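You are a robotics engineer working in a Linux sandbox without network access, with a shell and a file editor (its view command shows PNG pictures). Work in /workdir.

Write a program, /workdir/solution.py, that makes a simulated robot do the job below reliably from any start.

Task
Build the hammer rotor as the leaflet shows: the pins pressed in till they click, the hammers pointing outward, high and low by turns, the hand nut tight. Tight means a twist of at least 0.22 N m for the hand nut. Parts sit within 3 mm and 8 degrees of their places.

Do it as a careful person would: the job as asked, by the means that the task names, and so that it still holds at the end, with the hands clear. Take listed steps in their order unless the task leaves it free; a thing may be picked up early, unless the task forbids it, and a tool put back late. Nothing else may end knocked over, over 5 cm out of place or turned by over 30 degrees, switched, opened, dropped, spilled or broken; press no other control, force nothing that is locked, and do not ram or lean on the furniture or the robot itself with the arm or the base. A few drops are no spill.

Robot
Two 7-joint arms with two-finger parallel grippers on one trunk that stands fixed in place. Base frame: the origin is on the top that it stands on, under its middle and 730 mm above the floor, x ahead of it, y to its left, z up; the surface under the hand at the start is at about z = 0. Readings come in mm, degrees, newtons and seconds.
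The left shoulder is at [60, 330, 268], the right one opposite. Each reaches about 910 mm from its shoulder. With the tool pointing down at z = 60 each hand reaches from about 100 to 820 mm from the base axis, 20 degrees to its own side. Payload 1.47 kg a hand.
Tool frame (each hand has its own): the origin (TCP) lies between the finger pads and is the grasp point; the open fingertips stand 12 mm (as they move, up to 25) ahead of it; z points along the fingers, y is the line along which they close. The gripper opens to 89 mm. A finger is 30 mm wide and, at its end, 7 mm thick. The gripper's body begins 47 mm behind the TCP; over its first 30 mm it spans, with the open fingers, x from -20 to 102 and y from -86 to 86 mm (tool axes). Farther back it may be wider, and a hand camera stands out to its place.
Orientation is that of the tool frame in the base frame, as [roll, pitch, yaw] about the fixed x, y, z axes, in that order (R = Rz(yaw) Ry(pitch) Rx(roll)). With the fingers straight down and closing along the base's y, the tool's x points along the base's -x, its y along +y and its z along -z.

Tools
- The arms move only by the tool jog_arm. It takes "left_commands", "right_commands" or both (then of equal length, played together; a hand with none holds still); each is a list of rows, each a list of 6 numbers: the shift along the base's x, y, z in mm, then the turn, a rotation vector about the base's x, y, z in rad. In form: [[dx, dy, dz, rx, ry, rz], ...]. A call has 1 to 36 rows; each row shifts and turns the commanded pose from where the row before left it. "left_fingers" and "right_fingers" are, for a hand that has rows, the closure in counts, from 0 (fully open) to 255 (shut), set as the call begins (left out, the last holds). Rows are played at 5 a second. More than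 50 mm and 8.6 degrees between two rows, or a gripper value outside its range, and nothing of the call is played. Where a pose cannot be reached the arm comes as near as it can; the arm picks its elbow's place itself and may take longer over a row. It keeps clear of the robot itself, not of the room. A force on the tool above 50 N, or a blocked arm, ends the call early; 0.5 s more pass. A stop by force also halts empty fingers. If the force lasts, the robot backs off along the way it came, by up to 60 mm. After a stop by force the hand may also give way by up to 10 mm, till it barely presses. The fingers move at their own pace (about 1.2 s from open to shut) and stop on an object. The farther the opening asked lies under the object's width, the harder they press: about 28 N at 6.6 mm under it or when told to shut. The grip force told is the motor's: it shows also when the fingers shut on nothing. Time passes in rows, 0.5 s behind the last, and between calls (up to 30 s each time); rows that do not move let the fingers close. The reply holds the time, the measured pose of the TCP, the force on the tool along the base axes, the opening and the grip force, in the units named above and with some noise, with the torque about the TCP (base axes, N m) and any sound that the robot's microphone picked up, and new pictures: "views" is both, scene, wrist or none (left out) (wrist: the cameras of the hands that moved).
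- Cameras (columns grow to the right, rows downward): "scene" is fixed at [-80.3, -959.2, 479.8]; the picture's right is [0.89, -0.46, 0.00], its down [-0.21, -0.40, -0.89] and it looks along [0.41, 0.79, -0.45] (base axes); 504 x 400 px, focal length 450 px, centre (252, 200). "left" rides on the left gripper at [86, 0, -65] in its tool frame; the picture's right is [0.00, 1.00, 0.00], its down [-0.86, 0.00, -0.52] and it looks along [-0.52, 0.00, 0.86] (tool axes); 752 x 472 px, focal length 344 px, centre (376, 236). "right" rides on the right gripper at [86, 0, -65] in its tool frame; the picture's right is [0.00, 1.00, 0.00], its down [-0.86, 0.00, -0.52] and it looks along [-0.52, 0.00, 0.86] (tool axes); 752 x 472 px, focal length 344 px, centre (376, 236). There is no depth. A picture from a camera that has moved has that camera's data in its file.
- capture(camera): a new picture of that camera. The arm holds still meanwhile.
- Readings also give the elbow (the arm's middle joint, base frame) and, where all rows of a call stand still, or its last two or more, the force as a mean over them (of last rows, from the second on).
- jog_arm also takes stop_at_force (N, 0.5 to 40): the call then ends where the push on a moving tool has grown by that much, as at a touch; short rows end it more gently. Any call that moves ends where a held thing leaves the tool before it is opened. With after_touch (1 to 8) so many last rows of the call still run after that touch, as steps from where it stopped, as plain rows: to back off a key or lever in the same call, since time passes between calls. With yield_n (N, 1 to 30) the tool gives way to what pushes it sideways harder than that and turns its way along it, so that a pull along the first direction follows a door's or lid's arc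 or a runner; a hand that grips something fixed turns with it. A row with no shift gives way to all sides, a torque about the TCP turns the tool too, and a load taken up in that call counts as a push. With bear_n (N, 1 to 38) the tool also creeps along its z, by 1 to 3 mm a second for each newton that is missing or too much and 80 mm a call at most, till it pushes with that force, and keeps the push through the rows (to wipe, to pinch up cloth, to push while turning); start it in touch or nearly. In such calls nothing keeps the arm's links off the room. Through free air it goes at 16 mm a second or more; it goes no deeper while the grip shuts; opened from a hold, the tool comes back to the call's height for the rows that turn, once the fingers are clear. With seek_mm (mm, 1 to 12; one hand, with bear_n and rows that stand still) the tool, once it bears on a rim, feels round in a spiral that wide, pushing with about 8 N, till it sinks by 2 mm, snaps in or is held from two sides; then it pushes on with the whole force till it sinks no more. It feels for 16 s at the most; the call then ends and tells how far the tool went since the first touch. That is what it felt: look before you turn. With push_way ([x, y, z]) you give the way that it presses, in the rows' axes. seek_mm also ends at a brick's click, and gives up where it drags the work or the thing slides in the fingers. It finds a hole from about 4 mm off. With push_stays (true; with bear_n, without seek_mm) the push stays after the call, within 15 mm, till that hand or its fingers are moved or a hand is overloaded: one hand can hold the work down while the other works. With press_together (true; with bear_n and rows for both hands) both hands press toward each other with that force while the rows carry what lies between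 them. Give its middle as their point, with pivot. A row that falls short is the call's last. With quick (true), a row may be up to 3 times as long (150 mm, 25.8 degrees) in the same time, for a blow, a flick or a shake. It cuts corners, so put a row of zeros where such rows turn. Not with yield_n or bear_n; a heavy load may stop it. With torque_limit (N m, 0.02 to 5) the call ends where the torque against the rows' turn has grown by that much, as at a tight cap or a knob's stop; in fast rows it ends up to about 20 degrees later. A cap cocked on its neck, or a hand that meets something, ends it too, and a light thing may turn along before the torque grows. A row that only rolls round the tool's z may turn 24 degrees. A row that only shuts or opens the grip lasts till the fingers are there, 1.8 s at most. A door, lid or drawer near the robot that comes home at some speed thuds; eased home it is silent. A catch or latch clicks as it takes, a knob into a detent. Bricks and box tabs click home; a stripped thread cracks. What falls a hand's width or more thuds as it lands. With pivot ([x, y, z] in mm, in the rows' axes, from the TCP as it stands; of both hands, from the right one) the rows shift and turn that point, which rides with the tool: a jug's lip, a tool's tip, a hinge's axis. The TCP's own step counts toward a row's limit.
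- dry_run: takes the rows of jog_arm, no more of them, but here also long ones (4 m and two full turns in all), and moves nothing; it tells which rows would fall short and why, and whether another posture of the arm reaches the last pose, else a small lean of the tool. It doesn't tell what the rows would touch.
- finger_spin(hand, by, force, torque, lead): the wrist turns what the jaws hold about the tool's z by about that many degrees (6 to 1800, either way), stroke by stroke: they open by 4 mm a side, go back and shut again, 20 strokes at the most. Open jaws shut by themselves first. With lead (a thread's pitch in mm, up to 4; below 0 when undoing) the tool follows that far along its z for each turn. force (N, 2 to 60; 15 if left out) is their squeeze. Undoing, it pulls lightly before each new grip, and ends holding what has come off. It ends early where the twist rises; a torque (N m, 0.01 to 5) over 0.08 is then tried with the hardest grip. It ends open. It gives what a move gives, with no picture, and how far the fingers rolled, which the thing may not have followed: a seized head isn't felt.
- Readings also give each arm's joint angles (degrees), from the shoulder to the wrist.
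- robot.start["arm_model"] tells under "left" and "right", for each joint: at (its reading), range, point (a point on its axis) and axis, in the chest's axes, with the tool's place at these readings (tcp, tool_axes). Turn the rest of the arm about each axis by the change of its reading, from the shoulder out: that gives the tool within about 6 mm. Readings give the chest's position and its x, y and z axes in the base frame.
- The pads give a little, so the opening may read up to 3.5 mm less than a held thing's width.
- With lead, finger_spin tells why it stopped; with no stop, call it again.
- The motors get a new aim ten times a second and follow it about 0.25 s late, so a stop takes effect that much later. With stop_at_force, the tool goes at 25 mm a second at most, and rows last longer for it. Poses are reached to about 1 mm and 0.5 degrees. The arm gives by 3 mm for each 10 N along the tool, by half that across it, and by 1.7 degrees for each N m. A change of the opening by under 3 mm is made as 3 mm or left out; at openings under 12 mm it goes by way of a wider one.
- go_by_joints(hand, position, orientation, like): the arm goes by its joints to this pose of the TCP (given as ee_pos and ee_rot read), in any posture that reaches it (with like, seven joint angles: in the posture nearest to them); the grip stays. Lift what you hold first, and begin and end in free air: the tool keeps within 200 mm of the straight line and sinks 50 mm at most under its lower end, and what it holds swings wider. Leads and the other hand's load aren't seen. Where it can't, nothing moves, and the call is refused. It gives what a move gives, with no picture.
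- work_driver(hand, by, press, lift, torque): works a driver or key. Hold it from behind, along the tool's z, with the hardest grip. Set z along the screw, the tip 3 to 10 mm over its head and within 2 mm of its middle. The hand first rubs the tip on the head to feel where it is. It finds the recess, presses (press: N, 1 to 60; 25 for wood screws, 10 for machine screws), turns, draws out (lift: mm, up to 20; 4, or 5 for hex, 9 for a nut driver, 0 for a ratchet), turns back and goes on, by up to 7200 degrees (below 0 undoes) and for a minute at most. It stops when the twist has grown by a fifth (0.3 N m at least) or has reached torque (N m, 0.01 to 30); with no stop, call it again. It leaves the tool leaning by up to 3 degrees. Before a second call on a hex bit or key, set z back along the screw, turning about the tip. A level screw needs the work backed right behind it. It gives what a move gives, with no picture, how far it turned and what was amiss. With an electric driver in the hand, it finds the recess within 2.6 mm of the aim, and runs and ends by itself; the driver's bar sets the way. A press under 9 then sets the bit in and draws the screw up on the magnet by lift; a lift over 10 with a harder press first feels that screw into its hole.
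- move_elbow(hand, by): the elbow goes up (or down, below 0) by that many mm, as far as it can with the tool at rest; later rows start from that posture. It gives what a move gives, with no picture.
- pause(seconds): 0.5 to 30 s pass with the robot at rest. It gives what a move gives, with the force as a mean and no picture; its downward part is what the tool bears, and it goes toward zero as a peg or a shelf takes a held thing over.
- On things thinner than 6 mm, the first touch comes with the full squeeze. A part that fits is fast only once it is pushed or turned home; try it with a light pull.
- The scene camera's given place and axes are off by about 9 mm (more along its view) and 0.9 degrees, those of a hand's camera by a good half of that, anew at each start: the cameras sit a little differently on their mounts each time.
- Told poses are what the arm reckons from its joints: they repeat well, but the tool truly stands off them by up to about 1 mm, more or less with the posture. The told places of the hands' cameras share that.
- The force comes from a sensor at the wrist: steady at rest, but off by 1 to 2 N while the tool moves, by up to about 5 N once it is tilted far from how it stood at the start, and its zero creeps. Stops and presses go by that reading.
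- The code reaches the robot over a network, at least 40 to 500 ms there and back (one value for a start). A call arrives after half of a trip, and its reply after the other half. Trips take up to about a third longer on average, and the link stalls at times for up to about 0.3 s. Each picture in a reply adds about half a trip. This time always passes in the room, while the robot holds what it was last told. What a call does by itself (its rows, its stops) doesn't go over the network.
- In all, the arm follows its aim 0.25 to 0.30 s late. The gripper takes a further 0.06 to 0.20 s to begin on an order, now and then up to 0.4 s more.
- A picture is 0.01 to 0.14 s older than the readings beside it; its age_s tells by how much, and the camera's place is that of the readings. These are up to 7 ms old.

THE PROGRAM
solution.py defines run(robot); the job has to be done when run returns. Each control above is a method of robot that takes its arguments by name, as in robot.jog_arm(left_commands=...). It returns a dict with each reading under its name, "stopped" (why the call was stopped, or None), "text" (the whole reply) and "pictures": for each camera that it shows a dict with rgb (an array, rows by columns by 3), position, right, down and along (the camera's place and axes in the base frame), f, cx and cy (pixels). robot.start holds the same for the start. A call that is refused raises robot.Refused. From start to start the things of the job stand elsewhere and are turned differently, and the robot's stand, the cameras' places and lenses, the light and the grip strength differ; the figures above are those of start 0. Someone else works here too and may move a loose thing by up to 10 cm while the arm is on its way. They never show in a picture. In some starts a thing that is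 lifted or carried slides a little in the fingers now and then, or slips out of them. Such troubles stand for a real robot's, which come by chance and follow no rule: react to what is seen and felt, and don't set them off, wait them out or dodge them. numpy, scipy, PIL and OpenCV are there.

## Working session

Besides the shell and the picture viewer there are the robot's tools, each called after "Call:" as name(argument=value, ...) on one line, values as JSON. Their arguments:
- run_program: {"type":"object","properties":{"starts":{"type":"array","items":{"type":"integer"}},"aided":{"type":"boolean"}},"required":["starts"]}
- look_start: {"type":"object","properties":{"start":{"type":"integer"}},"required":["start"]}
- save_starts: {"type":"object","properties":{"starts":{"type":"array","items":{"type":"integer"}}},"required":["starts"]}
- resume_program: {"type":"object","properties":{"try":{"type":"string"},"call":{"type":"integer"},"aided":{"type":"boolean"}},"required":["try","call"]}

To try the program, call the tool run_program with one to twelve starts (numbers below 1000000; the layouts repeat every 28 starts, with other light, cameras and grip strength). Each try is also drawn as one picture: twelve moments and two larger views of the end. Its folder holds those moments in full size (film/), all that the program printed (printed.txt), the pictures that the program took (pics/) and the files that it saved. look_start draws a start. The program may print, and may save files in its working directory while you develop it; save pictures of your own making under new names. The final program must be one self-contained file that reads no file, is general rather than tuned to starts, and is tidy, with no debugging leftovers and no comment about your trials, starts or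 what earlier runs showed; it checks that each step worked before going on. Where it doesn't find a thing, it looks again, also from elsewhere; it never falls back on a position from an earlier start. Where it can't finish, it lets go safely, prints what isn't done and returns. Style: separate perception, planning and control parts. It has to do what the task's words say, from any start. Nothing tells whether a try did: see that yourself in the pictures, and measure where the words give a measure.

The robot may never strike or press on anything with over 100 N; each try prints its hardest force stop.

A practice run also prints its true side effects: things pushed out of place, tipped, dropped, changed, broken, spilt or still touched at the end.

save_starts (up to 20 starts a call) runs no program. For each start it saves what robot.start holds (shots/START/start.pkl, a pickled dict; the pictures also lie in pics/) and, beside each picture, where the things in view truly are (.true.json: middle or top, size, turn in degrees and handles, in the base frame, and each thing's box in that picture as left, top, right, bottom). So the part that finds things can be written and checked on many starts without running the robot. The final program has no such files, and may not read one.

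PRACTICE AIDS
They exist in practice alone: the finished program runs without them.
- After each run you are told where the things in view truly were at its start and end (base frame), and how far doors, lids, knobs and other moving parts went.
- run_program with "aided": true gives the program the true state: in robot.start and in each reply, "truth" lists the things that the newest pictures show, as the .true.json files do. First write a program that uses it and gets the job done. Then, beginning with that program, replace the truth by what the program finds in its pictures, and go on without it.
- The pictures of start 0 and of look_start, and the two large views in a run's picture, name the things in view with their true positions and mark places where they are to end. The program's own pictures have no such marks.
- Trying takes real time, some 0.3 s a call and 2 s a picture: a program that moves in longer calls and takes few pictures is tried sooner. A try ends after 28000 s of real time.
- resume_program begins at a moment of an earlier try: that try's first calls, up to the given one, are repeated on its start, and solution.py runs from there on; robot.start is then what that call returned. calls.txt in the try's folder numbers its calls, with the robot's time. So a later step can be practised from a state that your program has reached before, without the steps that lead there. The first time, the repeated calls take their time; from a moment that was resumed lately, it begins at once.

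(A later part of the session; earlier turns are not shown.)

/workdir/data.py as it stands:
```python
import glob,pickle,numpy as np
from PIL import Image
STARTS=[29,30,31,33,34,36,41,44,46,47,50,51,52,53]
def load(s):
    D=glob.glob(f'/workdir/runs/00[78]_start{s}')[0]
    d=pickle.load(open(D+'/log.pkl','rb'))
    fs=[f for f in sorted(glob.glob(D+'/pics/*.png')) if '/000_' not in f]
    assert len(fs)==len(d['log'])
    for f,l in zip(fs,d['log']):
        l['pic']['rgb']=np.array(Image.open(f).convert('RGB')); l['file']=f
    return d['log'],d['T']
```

```bash
cd /workdir && wc -l src/* && cat mk.py && cat dev.py
```

```text
    16 src/00_head.py
   294 src/10_geometry.py
    78 src/15_shapes.py
   253 src/20_perception.py
   480 src/25_find.py
   568 src/30_planning.py
   279 src/40_control.py
   375 src/50_job.py
  2343 total
"""mk.py final | mk.py exp.py [run_folder call]  -> solution.py"""
import sys,glob,pickle
s=''.join(open(f).read() for f in sorted(glob.glob('/workdir/src/*.py')))
if sys.argv[1]!='final':
    st=arm=None; off=0
    if len(sys.argv)>2:
        R=pickle.load(open(glob.glob(f'/workdir/runs/{sys.argv[2]}*')[0]+'/rec.pkl','rb')); off=int(sys.argv[3])
        r=[r for r in R['rec'] if r['n']<=off][-1]; st=r['state']; print('state',r['n'],r['tag']); arm=R['start']['arm_model']
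        s=s.replace('robot.start["arm_model"]','ARM_MODEL')
    s+=open('/workdir/dbg.py').read()+'\nSTATE = %r\nARM_MODEL = %r\nOFFSET = %d\n'%(st,arm,off)+open(sys.argv[1]).read()
open('/workdir/solution.py','w').write(s); compile(s,'s','exec')
import glob,sys,time
from data import *
for f in sorted(glob.glob('/workdir/src/*.py')): exec(compile(open(f).read(),f,'exec'),globals())
np.set_printoptions(precision=2,suppress=True,linewidth=200)
def mkview(l,mounts):
    h=l['h']; r=l['read']
    return View(l['pic'],mounts[h],Pose(np.array(r[h+'_ee_pos']),Rotation.from_euler('xyz',r[h+'_ee_rot'],degrees=True).as_matrix()),r[h+'_grip_width'])
def draw(view,things,centre=None,r=100,size=400,blockers=(),gain=1.3):
    if centre is None: c=np.array([376,236]); w,h=376,236; k=size/752
    else: c=view.project(np.array(centre,float)).round(); w=h=r; k=size/(2*r)
    M=np.array([[k,0,-k*(c[0]-w)],[0,k,-k*(c[1]-h)]],float)
    im=cv2.warpAffine(np.clip(view.rgb*gain,0,255).astype('uint8'),M,(int(2*w*k),int(2*h*k)),flags=cv2.INTER_CUBIC)
    for t in things:
        _,px,_=view.outline(t.shape,t.pose,[b for b in blockers if b is not t])
        for p in px@M[:,:2].T+M[:,2]: cv2.circle(im,tuple(np.round(p).astype(int).tolist()),1 if k>1.5 else 0,(0,255,0),-1)
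    return im
def save(ims,cols,f='v/a.png'):
    ims=list(ims)
    while len(ims)%cols: ims.append(ims[0]*0)
    Image.fromarray(np.vstack([np.hstack(ims[i:i+cols]) for i in range(0,len(ims),cols)])).save('/workdir/'+f)
def loadcal(s):
    import os
    L,T=load(s); M={h:Mount() for h in('left','right')}
    for l in L: l['v']=mkview(l,M)
    f=f'/workdir/v/cal{s}.pkl'
    if os.path.exists(f):
        for h,(p,R,k) in pickle.load(open(f,'rb')).items(): M[h].error=Pose(p,R); M[h].known=k
    else:
        for h in M:
            ls=[l for l in L if l['tag']=='calib' and l['h']==h]
            t=[t for t in ls[-1]['truth'] if t['name']=='rotor hub'][0]
            ls=[l for l in ls if l['truth'][0]['centre']==t['centre']]
            g=upright(*t['centre'][:2],0,t['yaw'])
            ls+=[l for l in L if l['tag']=='survey' and l['h']==h and l['truth'][0]['centre']==t['centre'] and len(l['v'].outline(HUB,g)[0])>220 and hub_in_view(l['v'],g).quality>.6]
            t0=time.time(); p=calibrate([l['v'] for l in ls],upright(*t['centre'][:2],0,t['yaw']))
            if p is None: print(s,h,len(ls),M[h].error.p,np.degrees(rotvec_of(M[h].error.R)),None if p is None else (p.p[:2]-t['centre'][:2],round(wrap(p.yaw-t['yaw']),2),np.array([judge([l['v']],HUB,p).quality for l in ls])),round(time.time()-t0,1))
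        pickle.dump({h:(M[h].error.p,M[h].error.R,M[h].known) for h in M},open(f,'wb'))
    return L,T
SH={'hammer pin':PIN,'long spacer':LONG,'short spacer':SHORT,'mill hammer':HAMMER,'rotor disc':DISC,'rotor washer':WASHER,'hand nut':NUT,'rotor hub':HUB}
def world(s):
    N={v.name:v for v in globals().values() if isinstance(v,Shape)}
    return [Thing(N[n],Pose(p,R)) for n,p,R in pickle.load(open(f'/workdir/v/world{s}.pkl','rb'))]
def loadrun(prefix,which=None):
    D=sorted(glob.glob(f'/workdir/runs/{prefix}*'))[-1]
    R=pickle.load(open(D+'/rec.pkl','rb'))['rec']; V=[r for r in R if r['tag']=='view']
    fs=[f for f in sorted(glob.glob(D+'/pics/*.png')) if '/000_' not in f][-len(V):]
    N={v.name:v for v in globals().values() if isinstance(v,Shape)}
    P=lambda p,R: Pose(np.array(p),np.array(R)); t=lambda x: Thing(N[x[0]],P(*x[1:]))
    M={h:Mount() for h in('left','right')}
    for h in M: p,Rm,k,*_=R[-1]['state']['hands'][h]; M[h].error=P(p,Rm); M[h].known=k
    out={}
    for r,f in zip(V,fs):
        if which is not None and r['n'] not in which: continue
        r['pic']['rgb']=np.array(Image.open(f).convert('RGB')); v=View(r['pic'],M[r['side']],Pose(*r['tool']),r['opening']); d=r['state']
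        v.side=r['side']; v.file=f; v.rgb=r['pic']['rgb']; v.truth=r.get('truth'); v.parts=[t(x) for x in d['parts']]; v.fixtures=[t(x) for x in d['fixtures']]
        v.rotor=Thing(Group('rotor',[t(x) for x in d['members']]),P(*d['rotor'][1:])) if d['rotor'] else None
        l=d['hands'][v.side][4]; v.load=l and Thing(N[l[0]],v.tool@P(*l[1:])); v.things=[x for x in v.parts+v.fixtures[3:]+[v.rotor,v.load] if x]
        out[r['n']]=v
    return out
class FakeRobot:
    Refused=RuntimeError
    def __init__(s,start): s.start=start
def loadjob(prefix,call):
    """Job with the state that a run had at that call."""
    D=sorted(glob.glob(f'/workdir/runs/{prefix}*'))[-1]
    R=pickle.load(open(D+'/rec.pkl','rb')); r=[r for r in R['rec'] if r['n']<=call][-1]
    src=open('/workdir/dbg.py').read(); g=globals()
    g['_SHAPES']={v.name:v for v in list(g.values()) if isinstance(v,Shape)}
    exec(src[src.index('class _Bare'):src.index('_REC = []')],g)
    job=Job(FakeRobot(R['start'])); restore(job,r['state'])
    for h in job.hands: h.aim=h.pose=rest_pose(h.kinematics)
    return job
```

```bash
cd /workdir && cat src/00_head* src/10_geometry* src/15_shapes*
```

```text
"""Builds the hammer rotor of the leaflet with two arms.

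Order of work: pins, lower spacers, hammers, upper spacers, disc, washer, hand nut.
The file has five parts: geometry, perception, planning, control and the job itself.
Lengths are in mm, forces in N and angles in degrees, rotation vectors in rad.
"""
import itertools
import math
from contextlib import suppress
from dataclasses import dataclass, field, replace
from functools import cache, cached_property

import cv2
import numpy as np
from scipy.spatial.transform import Rotation

# ======================================================================================
# Geometry: frames, solids and the shapes of the things
# ======================================================================================

UP = np.array([0.0, 0.0, 1.0])
FINGERS_DOWN = np.diag([-1.0, 1.0, -1.0])


def turn(rotvec):
    """Rotation matrix of a rotation vector."""
    return cv2.Rodrigues(np.asarray(rotvec, float).reshape(3, 1))[0]


def rotvec_of(matrix):
    return Rotation.from_matrix(matrix).as_rotvec()


def about_x(angle):
    return turn([math.radians(angle), 0, 0])


def about_y(angle):
    return turn([0, math.radians(angle), 0])


def about_z(angle):
    return turn([0, 0, math.radians(angle)])


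def length(vector):
    return float(np.linalg.norm(vector))


def unit(vector):
    return np.asarray(vector, float) / max(length(vector), 1e-12)


def heading(vector):
    return math.degrees(math.atan2(vector[1], vector[0]))


def level(angle):
    """Horizontal unit vector with that heading."""
    return np.array([math.cos(math.radians(angle)), math.sin(math.radians(angle)), 0.0])


def wrap(angle, period=360.0):
    return (angle + period / 2) % period - period / 2


def swing(a, b):
    """Rotation vector of the shortest turn from direction a to direction b."""
    axis = np.cross(a, b)
    return unit(axis) * math.atan2(length(axis), a @ b)


@dataclass(frozen=True, eq=False)
class Pose:
    p: np.ndarray
    R: np.ndarray

    def __matmul__(self, other):
        return Pose(self.p + self.R @ other.p, self.R @ other.R)

    def inverse(self):
        return Pose(-self.R.T @ self.p, self.R.T)

    def out(self, points):
        """From this frame to its parent."""
        return np.asarray(points, float) @ self.R.T + self.p

    def into(self, points):
        """From the parent to this frame."""
        return (np.asarray(points, float) - self.p) @ self.R

    def shifted(self, shift):
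        return Pose(self.p + shift, self.R)

    def raised(self, dz):
        return self.shifted(dz * UP)

    def at_height(self, z):
        return self.raised(z - self.p[2])

    def twisted(self, twist):
        """Shifted by twist[:3] and turned about its own origin by twist[3:]."""
        return Pose(self.p + twist[:3], turn(twist[3:]) @ self.R)

    @property
    def yaw(self):
        return heading(self.R[:, 0])

    @property
    def tilt(self):
        return math.degrees(math.acos(min(1.0, abs(self.R[2, 2]))))


def upright(x, y, z, yaw=0.0):
    return Pose(np.array([x, y, z], float), about_z(yaw))


def circle(radius, count):
    """Points of a level circle about the origin, with their outward normals and tangents."""
    angle = (np.arange(count) + 0.5) * 2 * np.pi / count
    normal = np.stack([np.cos(angle), np.sin(angle), np.zeros(count)], 1)
    return radius * normal, normal, np.cross(UP, normal)


def slab_span(start, step, low, high):
    """Range of t in which start + t * step lies between low and high."""
    step = np.where(np.abs(step) < 1e-9, 1e-9, step)
    a, b = (low - start) / step, (high - start) / step
    return np.minimum(a, b), np.maximum(a, b)


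class Cylinder:
    """Solid cylinder along z; rims tells whether its lower and upper rim show (None: no edge shows)."""

    def __init__(self, radius, z0, z1, x=0.0, y=0.0, rims=(True, True)):
        self.radius, self.z0, self.z1, self.rims = radius, z0, z1, rims
        self.foot = np.array([x, y, 0.0])
        self.rim = circle(radius, int(12 + 1.6 * radius))
        self.heights = np.linspace(z0, z1, int((z1 - z0) / 2.5) + 2)[1:-1, None] * UP

    def widened(self, margin):
        return Cylinder(self.radius + margin, self.z0, self.z1, *self.foot[:2])

    def edges(self, eye):
        """Yields (points, tangents) of the edges that face the eye."""
        if self.rims is None:
            return
        points, normal, tangent = self.rim
        offset = eye - self.foot
        facing = normal @ offset > self.radius
        for shown, z, cap in zip(self.rims, (self.z0, self.z1), (eye[2] < self.z0, eye[2] > self.z1)):
            if shown:
                keep = facing | cap
                yield points[keep] + self.foot + z * UP, tangent[keep]
        distance = math.hypot(offset[0], offset[1])
        if distance > 1.5 * self.radius:
            spread = math.degrees(math.acos(self.radius / distance))
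            for side in (-spread, spread):
                line = self.foot + self.radius * level(heading(offset) + side) + self.heights
                yield line, np.broadcast_to(UP, line.shape)

    def hides(self, points, eye, slack=0.5):
        start, step = points - self.foot, eye - points
        a = step[:, 0] ** 2 + step[:, 1] ** 2 + 1e-9
        b = start[:, 0] * step[:, 0] + start[:, 1] * step[:, 1]
        c = start[:, 0] ** 2 + start[:, 1] ** 2 - (self.radius - slack) ** 2
        root = np.sqrt(np.maximum(b * b - a * c, 0))
        enter, leave = slab_span(start[:, 2], step[:, 2], self.z0 + slack, self.z1 - slack)
        return np.maximum(np.maximum(enter, (-b - root) / a), 0) < np.minimum(np.minimum(leave, (root - b) / a), 1)

    def distance(self, points):
        radial = np.hypot(points[..., 0] - self.foot[0], points[..., 1] - self.foot[1]) - self.radius
        axial = np.maximum(self.z0 - points[..., 2], points[..., 2] - self.z1)
        return np.hypot(np.maximum(radial, 0), np.maximum(axial, 0)) + np.minimum(np.maximum(radial, axial), 0)

    def surface(self):
        heights = np.linspace(self.z0, self.z1, int((self.z1 - self.z0) / 12) + 2)
        return np.vstack([self.rim[0][::3] + self.foot + z * UP for z in heights])


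class Block:
    """Solid box between two corners."""

    def __init__(self, low, high):
        self.low, self.high = np.array(low, float), np.array(high, float)
        self.lines = []
        for along in range(3):
            across = [k for k in range(3) if k != along]
            count = min(int((self.high[along] - self.low[along]) / 2.5), 60)
            for sides in itertools.product((0, 1), repeat=2):
                line = np.zeros((count + 2, 3))
                line[:, along] = np.linspace(self.low[along], self.high[along], count + 2)
                for k, side in zip(across, sides):
                    line[:, k] = self.high[k] if side else self.low[k]
                self.lines.append((along, across, sides, line))

    def widened(self, margin):
        return Block(self.low - [margin, margin, 0], self.high + [margin, margin, 0])

    def edges(self, eye):
        """Yields the level edges that face the eye; upright ones are short and rounded."""
        seen = (eye < self.low, eye > self.high)
        for along, across, sides, line in self.lines:
            if along != 2 and any(seen[side][k] for k, side in zip(across, sides)):
                yield line[1:-1], np.broadcast_to(np.eye(3)[along], line[1:-1].shape)

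    def hides(self, points, eye, slack=0.5):
        enter, leave = slab_span(points, eye - points, self.low + slack, self.high - slack)
        return np.maximum(enter.max(1), 0) < np.minimum(leave.min(1), 1)

    def distance(self, points):
        beyond = np.maximum(self.low - points, points - self.high)
        return np.linalg.norm(np.maximum(beyond, 0), axis=-1) + np.minimum(beyond.max(-1), 0)

    def surface(self):
        return np.vstack([np.vstack([line[::3], line[-1:]]) for *_, line in self.lines])


class Ring:
    """Circular edge in a face that looks up (facing 1) or down (-1), such as the mouth of a bore."""

    def __init__(self, radius, z, facing=1, x=0.0, y=0.0):
        self.radius, self.facing = radius, facing
        self.centre = np.array([x, y, z], float)
        points, _, self.tangent = circle(radius, int(12 + 1.6 * radius))
        self.points = points + self.centre

    def edges(self, eye):
        if unit(eye - self.centre)[2] * self.facing > 0.2:
            yield self.points, self.tangent


class Shape:
    """Solids and rings of one kind of thing, in its own frame."""

    def __init__(self, name, solids, rings=()):
        self.name, self.solids, self.rings = name, list(solids), list(rings)
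        self.surface = np.vstack([solid.surface() for solid in self.solids])
        self.bottom, self.top = self.surface[:, 2].min(), self.surface[:, 2].max()
        self.extent = np.linalg.norm(self.surface, axis=1).max()

    def hides(self, points, eye):
        return np.any([solid.hides(points, eye) for solid in self.solids], axis=0)

    def edges(self, eye):
        pieces = [piece for item in self.solids + self.rings for piece in item.edges(eye)]
        if not pieces:
            return np.zeros((0, 3)), np.zeros((0, 3))
        points, tangents = (np.vstack(column) for column in zip(*pieces))
        keep = ~self.hides(points, eye) if len(self.solids) > 1 else slice(None)
        return points[keep], tangents[keep]

    def distance(self, points):
        return np.min([solid.distance(points) for solid in self.solids], axis=0)


@dataclass(eq=False)
class Thing:
    shape: Shape
    pose: Pose

    def distance(self, points):
        return self.shape.distance(self.pose.into(points))

    def surface(self):
        return self.pose.out(self.shape.surface)

    def hides(self, points, eye):
        return self.shape.hides(self.pose.into(points), self.pose.into(eye))


class Group:
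    """Things that keep their places to each other; serves as one shape."""

    def __init__(self, name, members):
        self.name, self.members = name, list(members)
        self.surface = np.vstack([member.surface() for member in self.members])
        self.extent = np.linalg.norm(self.surface, axis=1).max()

    def hides(self, points, eye):
        return np.any([member.hides(points, eye) for member in self.members], axis=0)

    def edges(self, eye):
        points, tangents = [], []
        for member in self.members:
            local, tangent = member.shape.edges(member.pose.into(eye))
            points.append(member.pose.out(local))
            tangents.append(tangent @ member.pose.R.T)
        points, tangents = np.vstack(points), np.vstack(tangents)
        keep = ~self.hides(points, eye)
        return points[keep], tangents[keep]

    def distance(self, points):
        return np.min([member.distance(points) for member in self.members], axis=0)


def gap(thing, others, far=20.0):
    """Least distance between a thing and the others, up to far."""
    points, least = thing.surface(), far
    middle = (points.min(0) + points.max(0)) / 2
    radius = np.linalg.norm(points - middle, axis=1).max()
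    for other in others:
        reach = other.shape.extent + far
        if length(other.pose.p - middle) > reach + radius or thing.distance(other.pose.p) > reach:
            continue
        near = points[np.linalg.norm(points - other.pose.p, axis=1) < reach]
        least = min(least, thing.distance(other.surface()).min(), other.distance(near).min(initial=far))
    return least


def mouths(radius, half_height, x=0.0):
    return [Ring(radius, side * half_height, side, x) for side in (1, -1)]


PIN_CIRCLE = 42.0
FLANGE_TOP = 18.0
BOSS_TOP = 67.0
SHAFT_TOP = 106.6
BOARD_TOP = 8.0
RAIL_TOP = 15.0
HAMMER_HOLE = 18.0
SNAP_RING = -29.3
HOLES = [PIN_CIRCLE * level(90 * k) for k in range(4)]
SOCKET_PLACES = [(84.0, y) for y in (-84.0, -28.0, 28.0, 84.0)]

# The hub and the boards have their origin on the table, the loose parts in their middle.
HUB = Shape("rotor hub",
            [Cylinder(55, 0, FLANGE_TOP, rims=(False, True)), Cylinder(15, FLANGE_TOP, BOSS_TOP),
             Cylinder(5, BOSS_TOP, SHAFT_TOP, rims=(False, False))],
            [Ring(6.0, FLANGE_TOP, 1, x, y) for x, y, _ in HOLES] + [Ring(3.8, SHAFT_TOP)])
FLANGE = Shape("flange", HUB.solids[:1])
SPINDLE = Shape("spindle", HUB.solids[1:])
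PIN = Shape("pin", [Cylinder(4.9, SNAP_RING, 32.8), Cylinder(3.3, -35, 35)])
LONG = Shape("long spacer", [Cylinder(9.75, -14.6, 14.6), Cylinder(9, -15, 15, rims=None)], mouths(5.4, 14.6))
SHORT = Shape("short spacer", [Cylinder(9.75, -4.6, 4.6), Cylinder(9, -5, 5, rims=None)], mouths(5.4, 4.6))
HAMMER = Shape("hammer", [Block((-29, -11, -4), (29, 11, 4))],
               mouths(5.8, 4, HAMMER_HOLE) + mouths(5.8, 4, -HAMMER_HOLE))
DISC = Shape("rotor disc", [Cylinder(17.7, -2, 12), Cylinder(55, -12, -2)],
             [Ring(5.5, 12)] + [Ring(6.7, -2, 1, x, y) for x, y, _ in HOLES])
WASHER = Shape("washer", [Cylinder(16.8, -2, 2)], mouths(5.6, 2))
NUT = Shape("hand nut", [Cylinder(19.9, -3, 8), Cylinder(9.3, -8, -3)], mouths(5.1, 8))
PART_COUNTS = {DISC: 1, HAMMER: 4, WASHER: 1, NUT: 1, PIN: 4, SHORT: 4, LONG: 4}

BOARD = Shape("board", [Block((-149.6, -119.5, 0), (149.6, 119.5, BOARD_TOP))])
SOCKETS = Shape("sockets", [Cylinder(10.5, BOARD_TOP, 23.8, x, y) for x, y in SOCKET_PLACES],
                [Ring(6.1, 23.8, 1, x, y) for x, y in SOCKET_PLACES])
RAILS = Shape("rails", [Block((x - 3, -108, BOARD_TOP), (x + 3, 108, RAIL_TOP)) for x in (-107.5, -72.5)])
PEDESTAL = Shape("pedestal", [Cylinder(12, BOARD_TOP, RAIL_TOP, 20, -70)])

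# The leaflet's x runs up its face from the middle of its foot; the stand lies behind that face.
LEAFLET_WIDTH, LEAFLET_SLOPE = 414.0, 61.0
SHEET = Shape("sheet", [Block((0, -LEAFLET_WIDTH / 2, -1), (308, LEAFLET_WIDTH / 2, 0))])
LEAFLET = Shape("leaflet", [Block((0, -LEAFLET_WIDTH / 2, -180), (310, LEAFLET_WIDTH / 2, 0))])

ARM_FOOT = Shape("arm foot", [Cylinder(65, 0, 16), Cylinder(50, 16, 170), Cylinder(72, 170, 330)])
TRUNK = Shape("trunk", [Cylinder(58, 0, 130), Cylinder(35, 130, 600, x=-20)])
HAND_CAMERA = np.array([86.0, 0.0, -65.0])
PAD_HALF_WIDTH = 15.5
WIDEST = 89.0


def fingertip(opening):
    """How far the fingertips stand ahead of the TCP at that opening."""
    return float(np.interp(opening, [0, 8, 19, 33, 47, 68, 89], [24.6, 25.0, 25.2, 24.7, 23.3, 19.4, 12.6]))


def finger_shape(opening, margin=0.0):
    tip, inner = fingertip(opening), opening / 2
    solids = []
    for side in (1, -1):
        for half_width, thickness, back, front in ((PAD_HALF_WIDTH, 7, tip - 60, tip), (11, 15, tip - 75, tip - 8)):
            y0, y1 = sorted((side * inner, side * (inner + thickness)))
            solids.append(Block(np.array([-half_width, y0, back]) - margin, np.array([half_width, y1, front]) + margin))
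    return Shape("fingers", solids)


@cache
def gripper_shape(opening):
    """Fingers, knuckles, body, camera and its bracket, in the tool frame."""
    knuckle, root, inner = 54 + 0.4 * opening, fingertip(opening) - 40, opening / 2
    links = [Block((-16, min(side * near, side * far), back), (16, max(side * near, side * far), front))
             for near, far, back, front in ((inner, inner + 22, root - 14, root), (min(inner, 10), knuckle, -90, root - 14))
             for side in (1, -1)]
    return Shape("gripper", finger_shape(opening).solids + links + [
        Block((-29, -56, -80), (29, 56, -47)), Block((-39, -56, -200), (39, 56, -80)),
        Block((68, -17, -95), (110, 17, -52)), Block((29, -7, -130), (85, 7, -80))])
```

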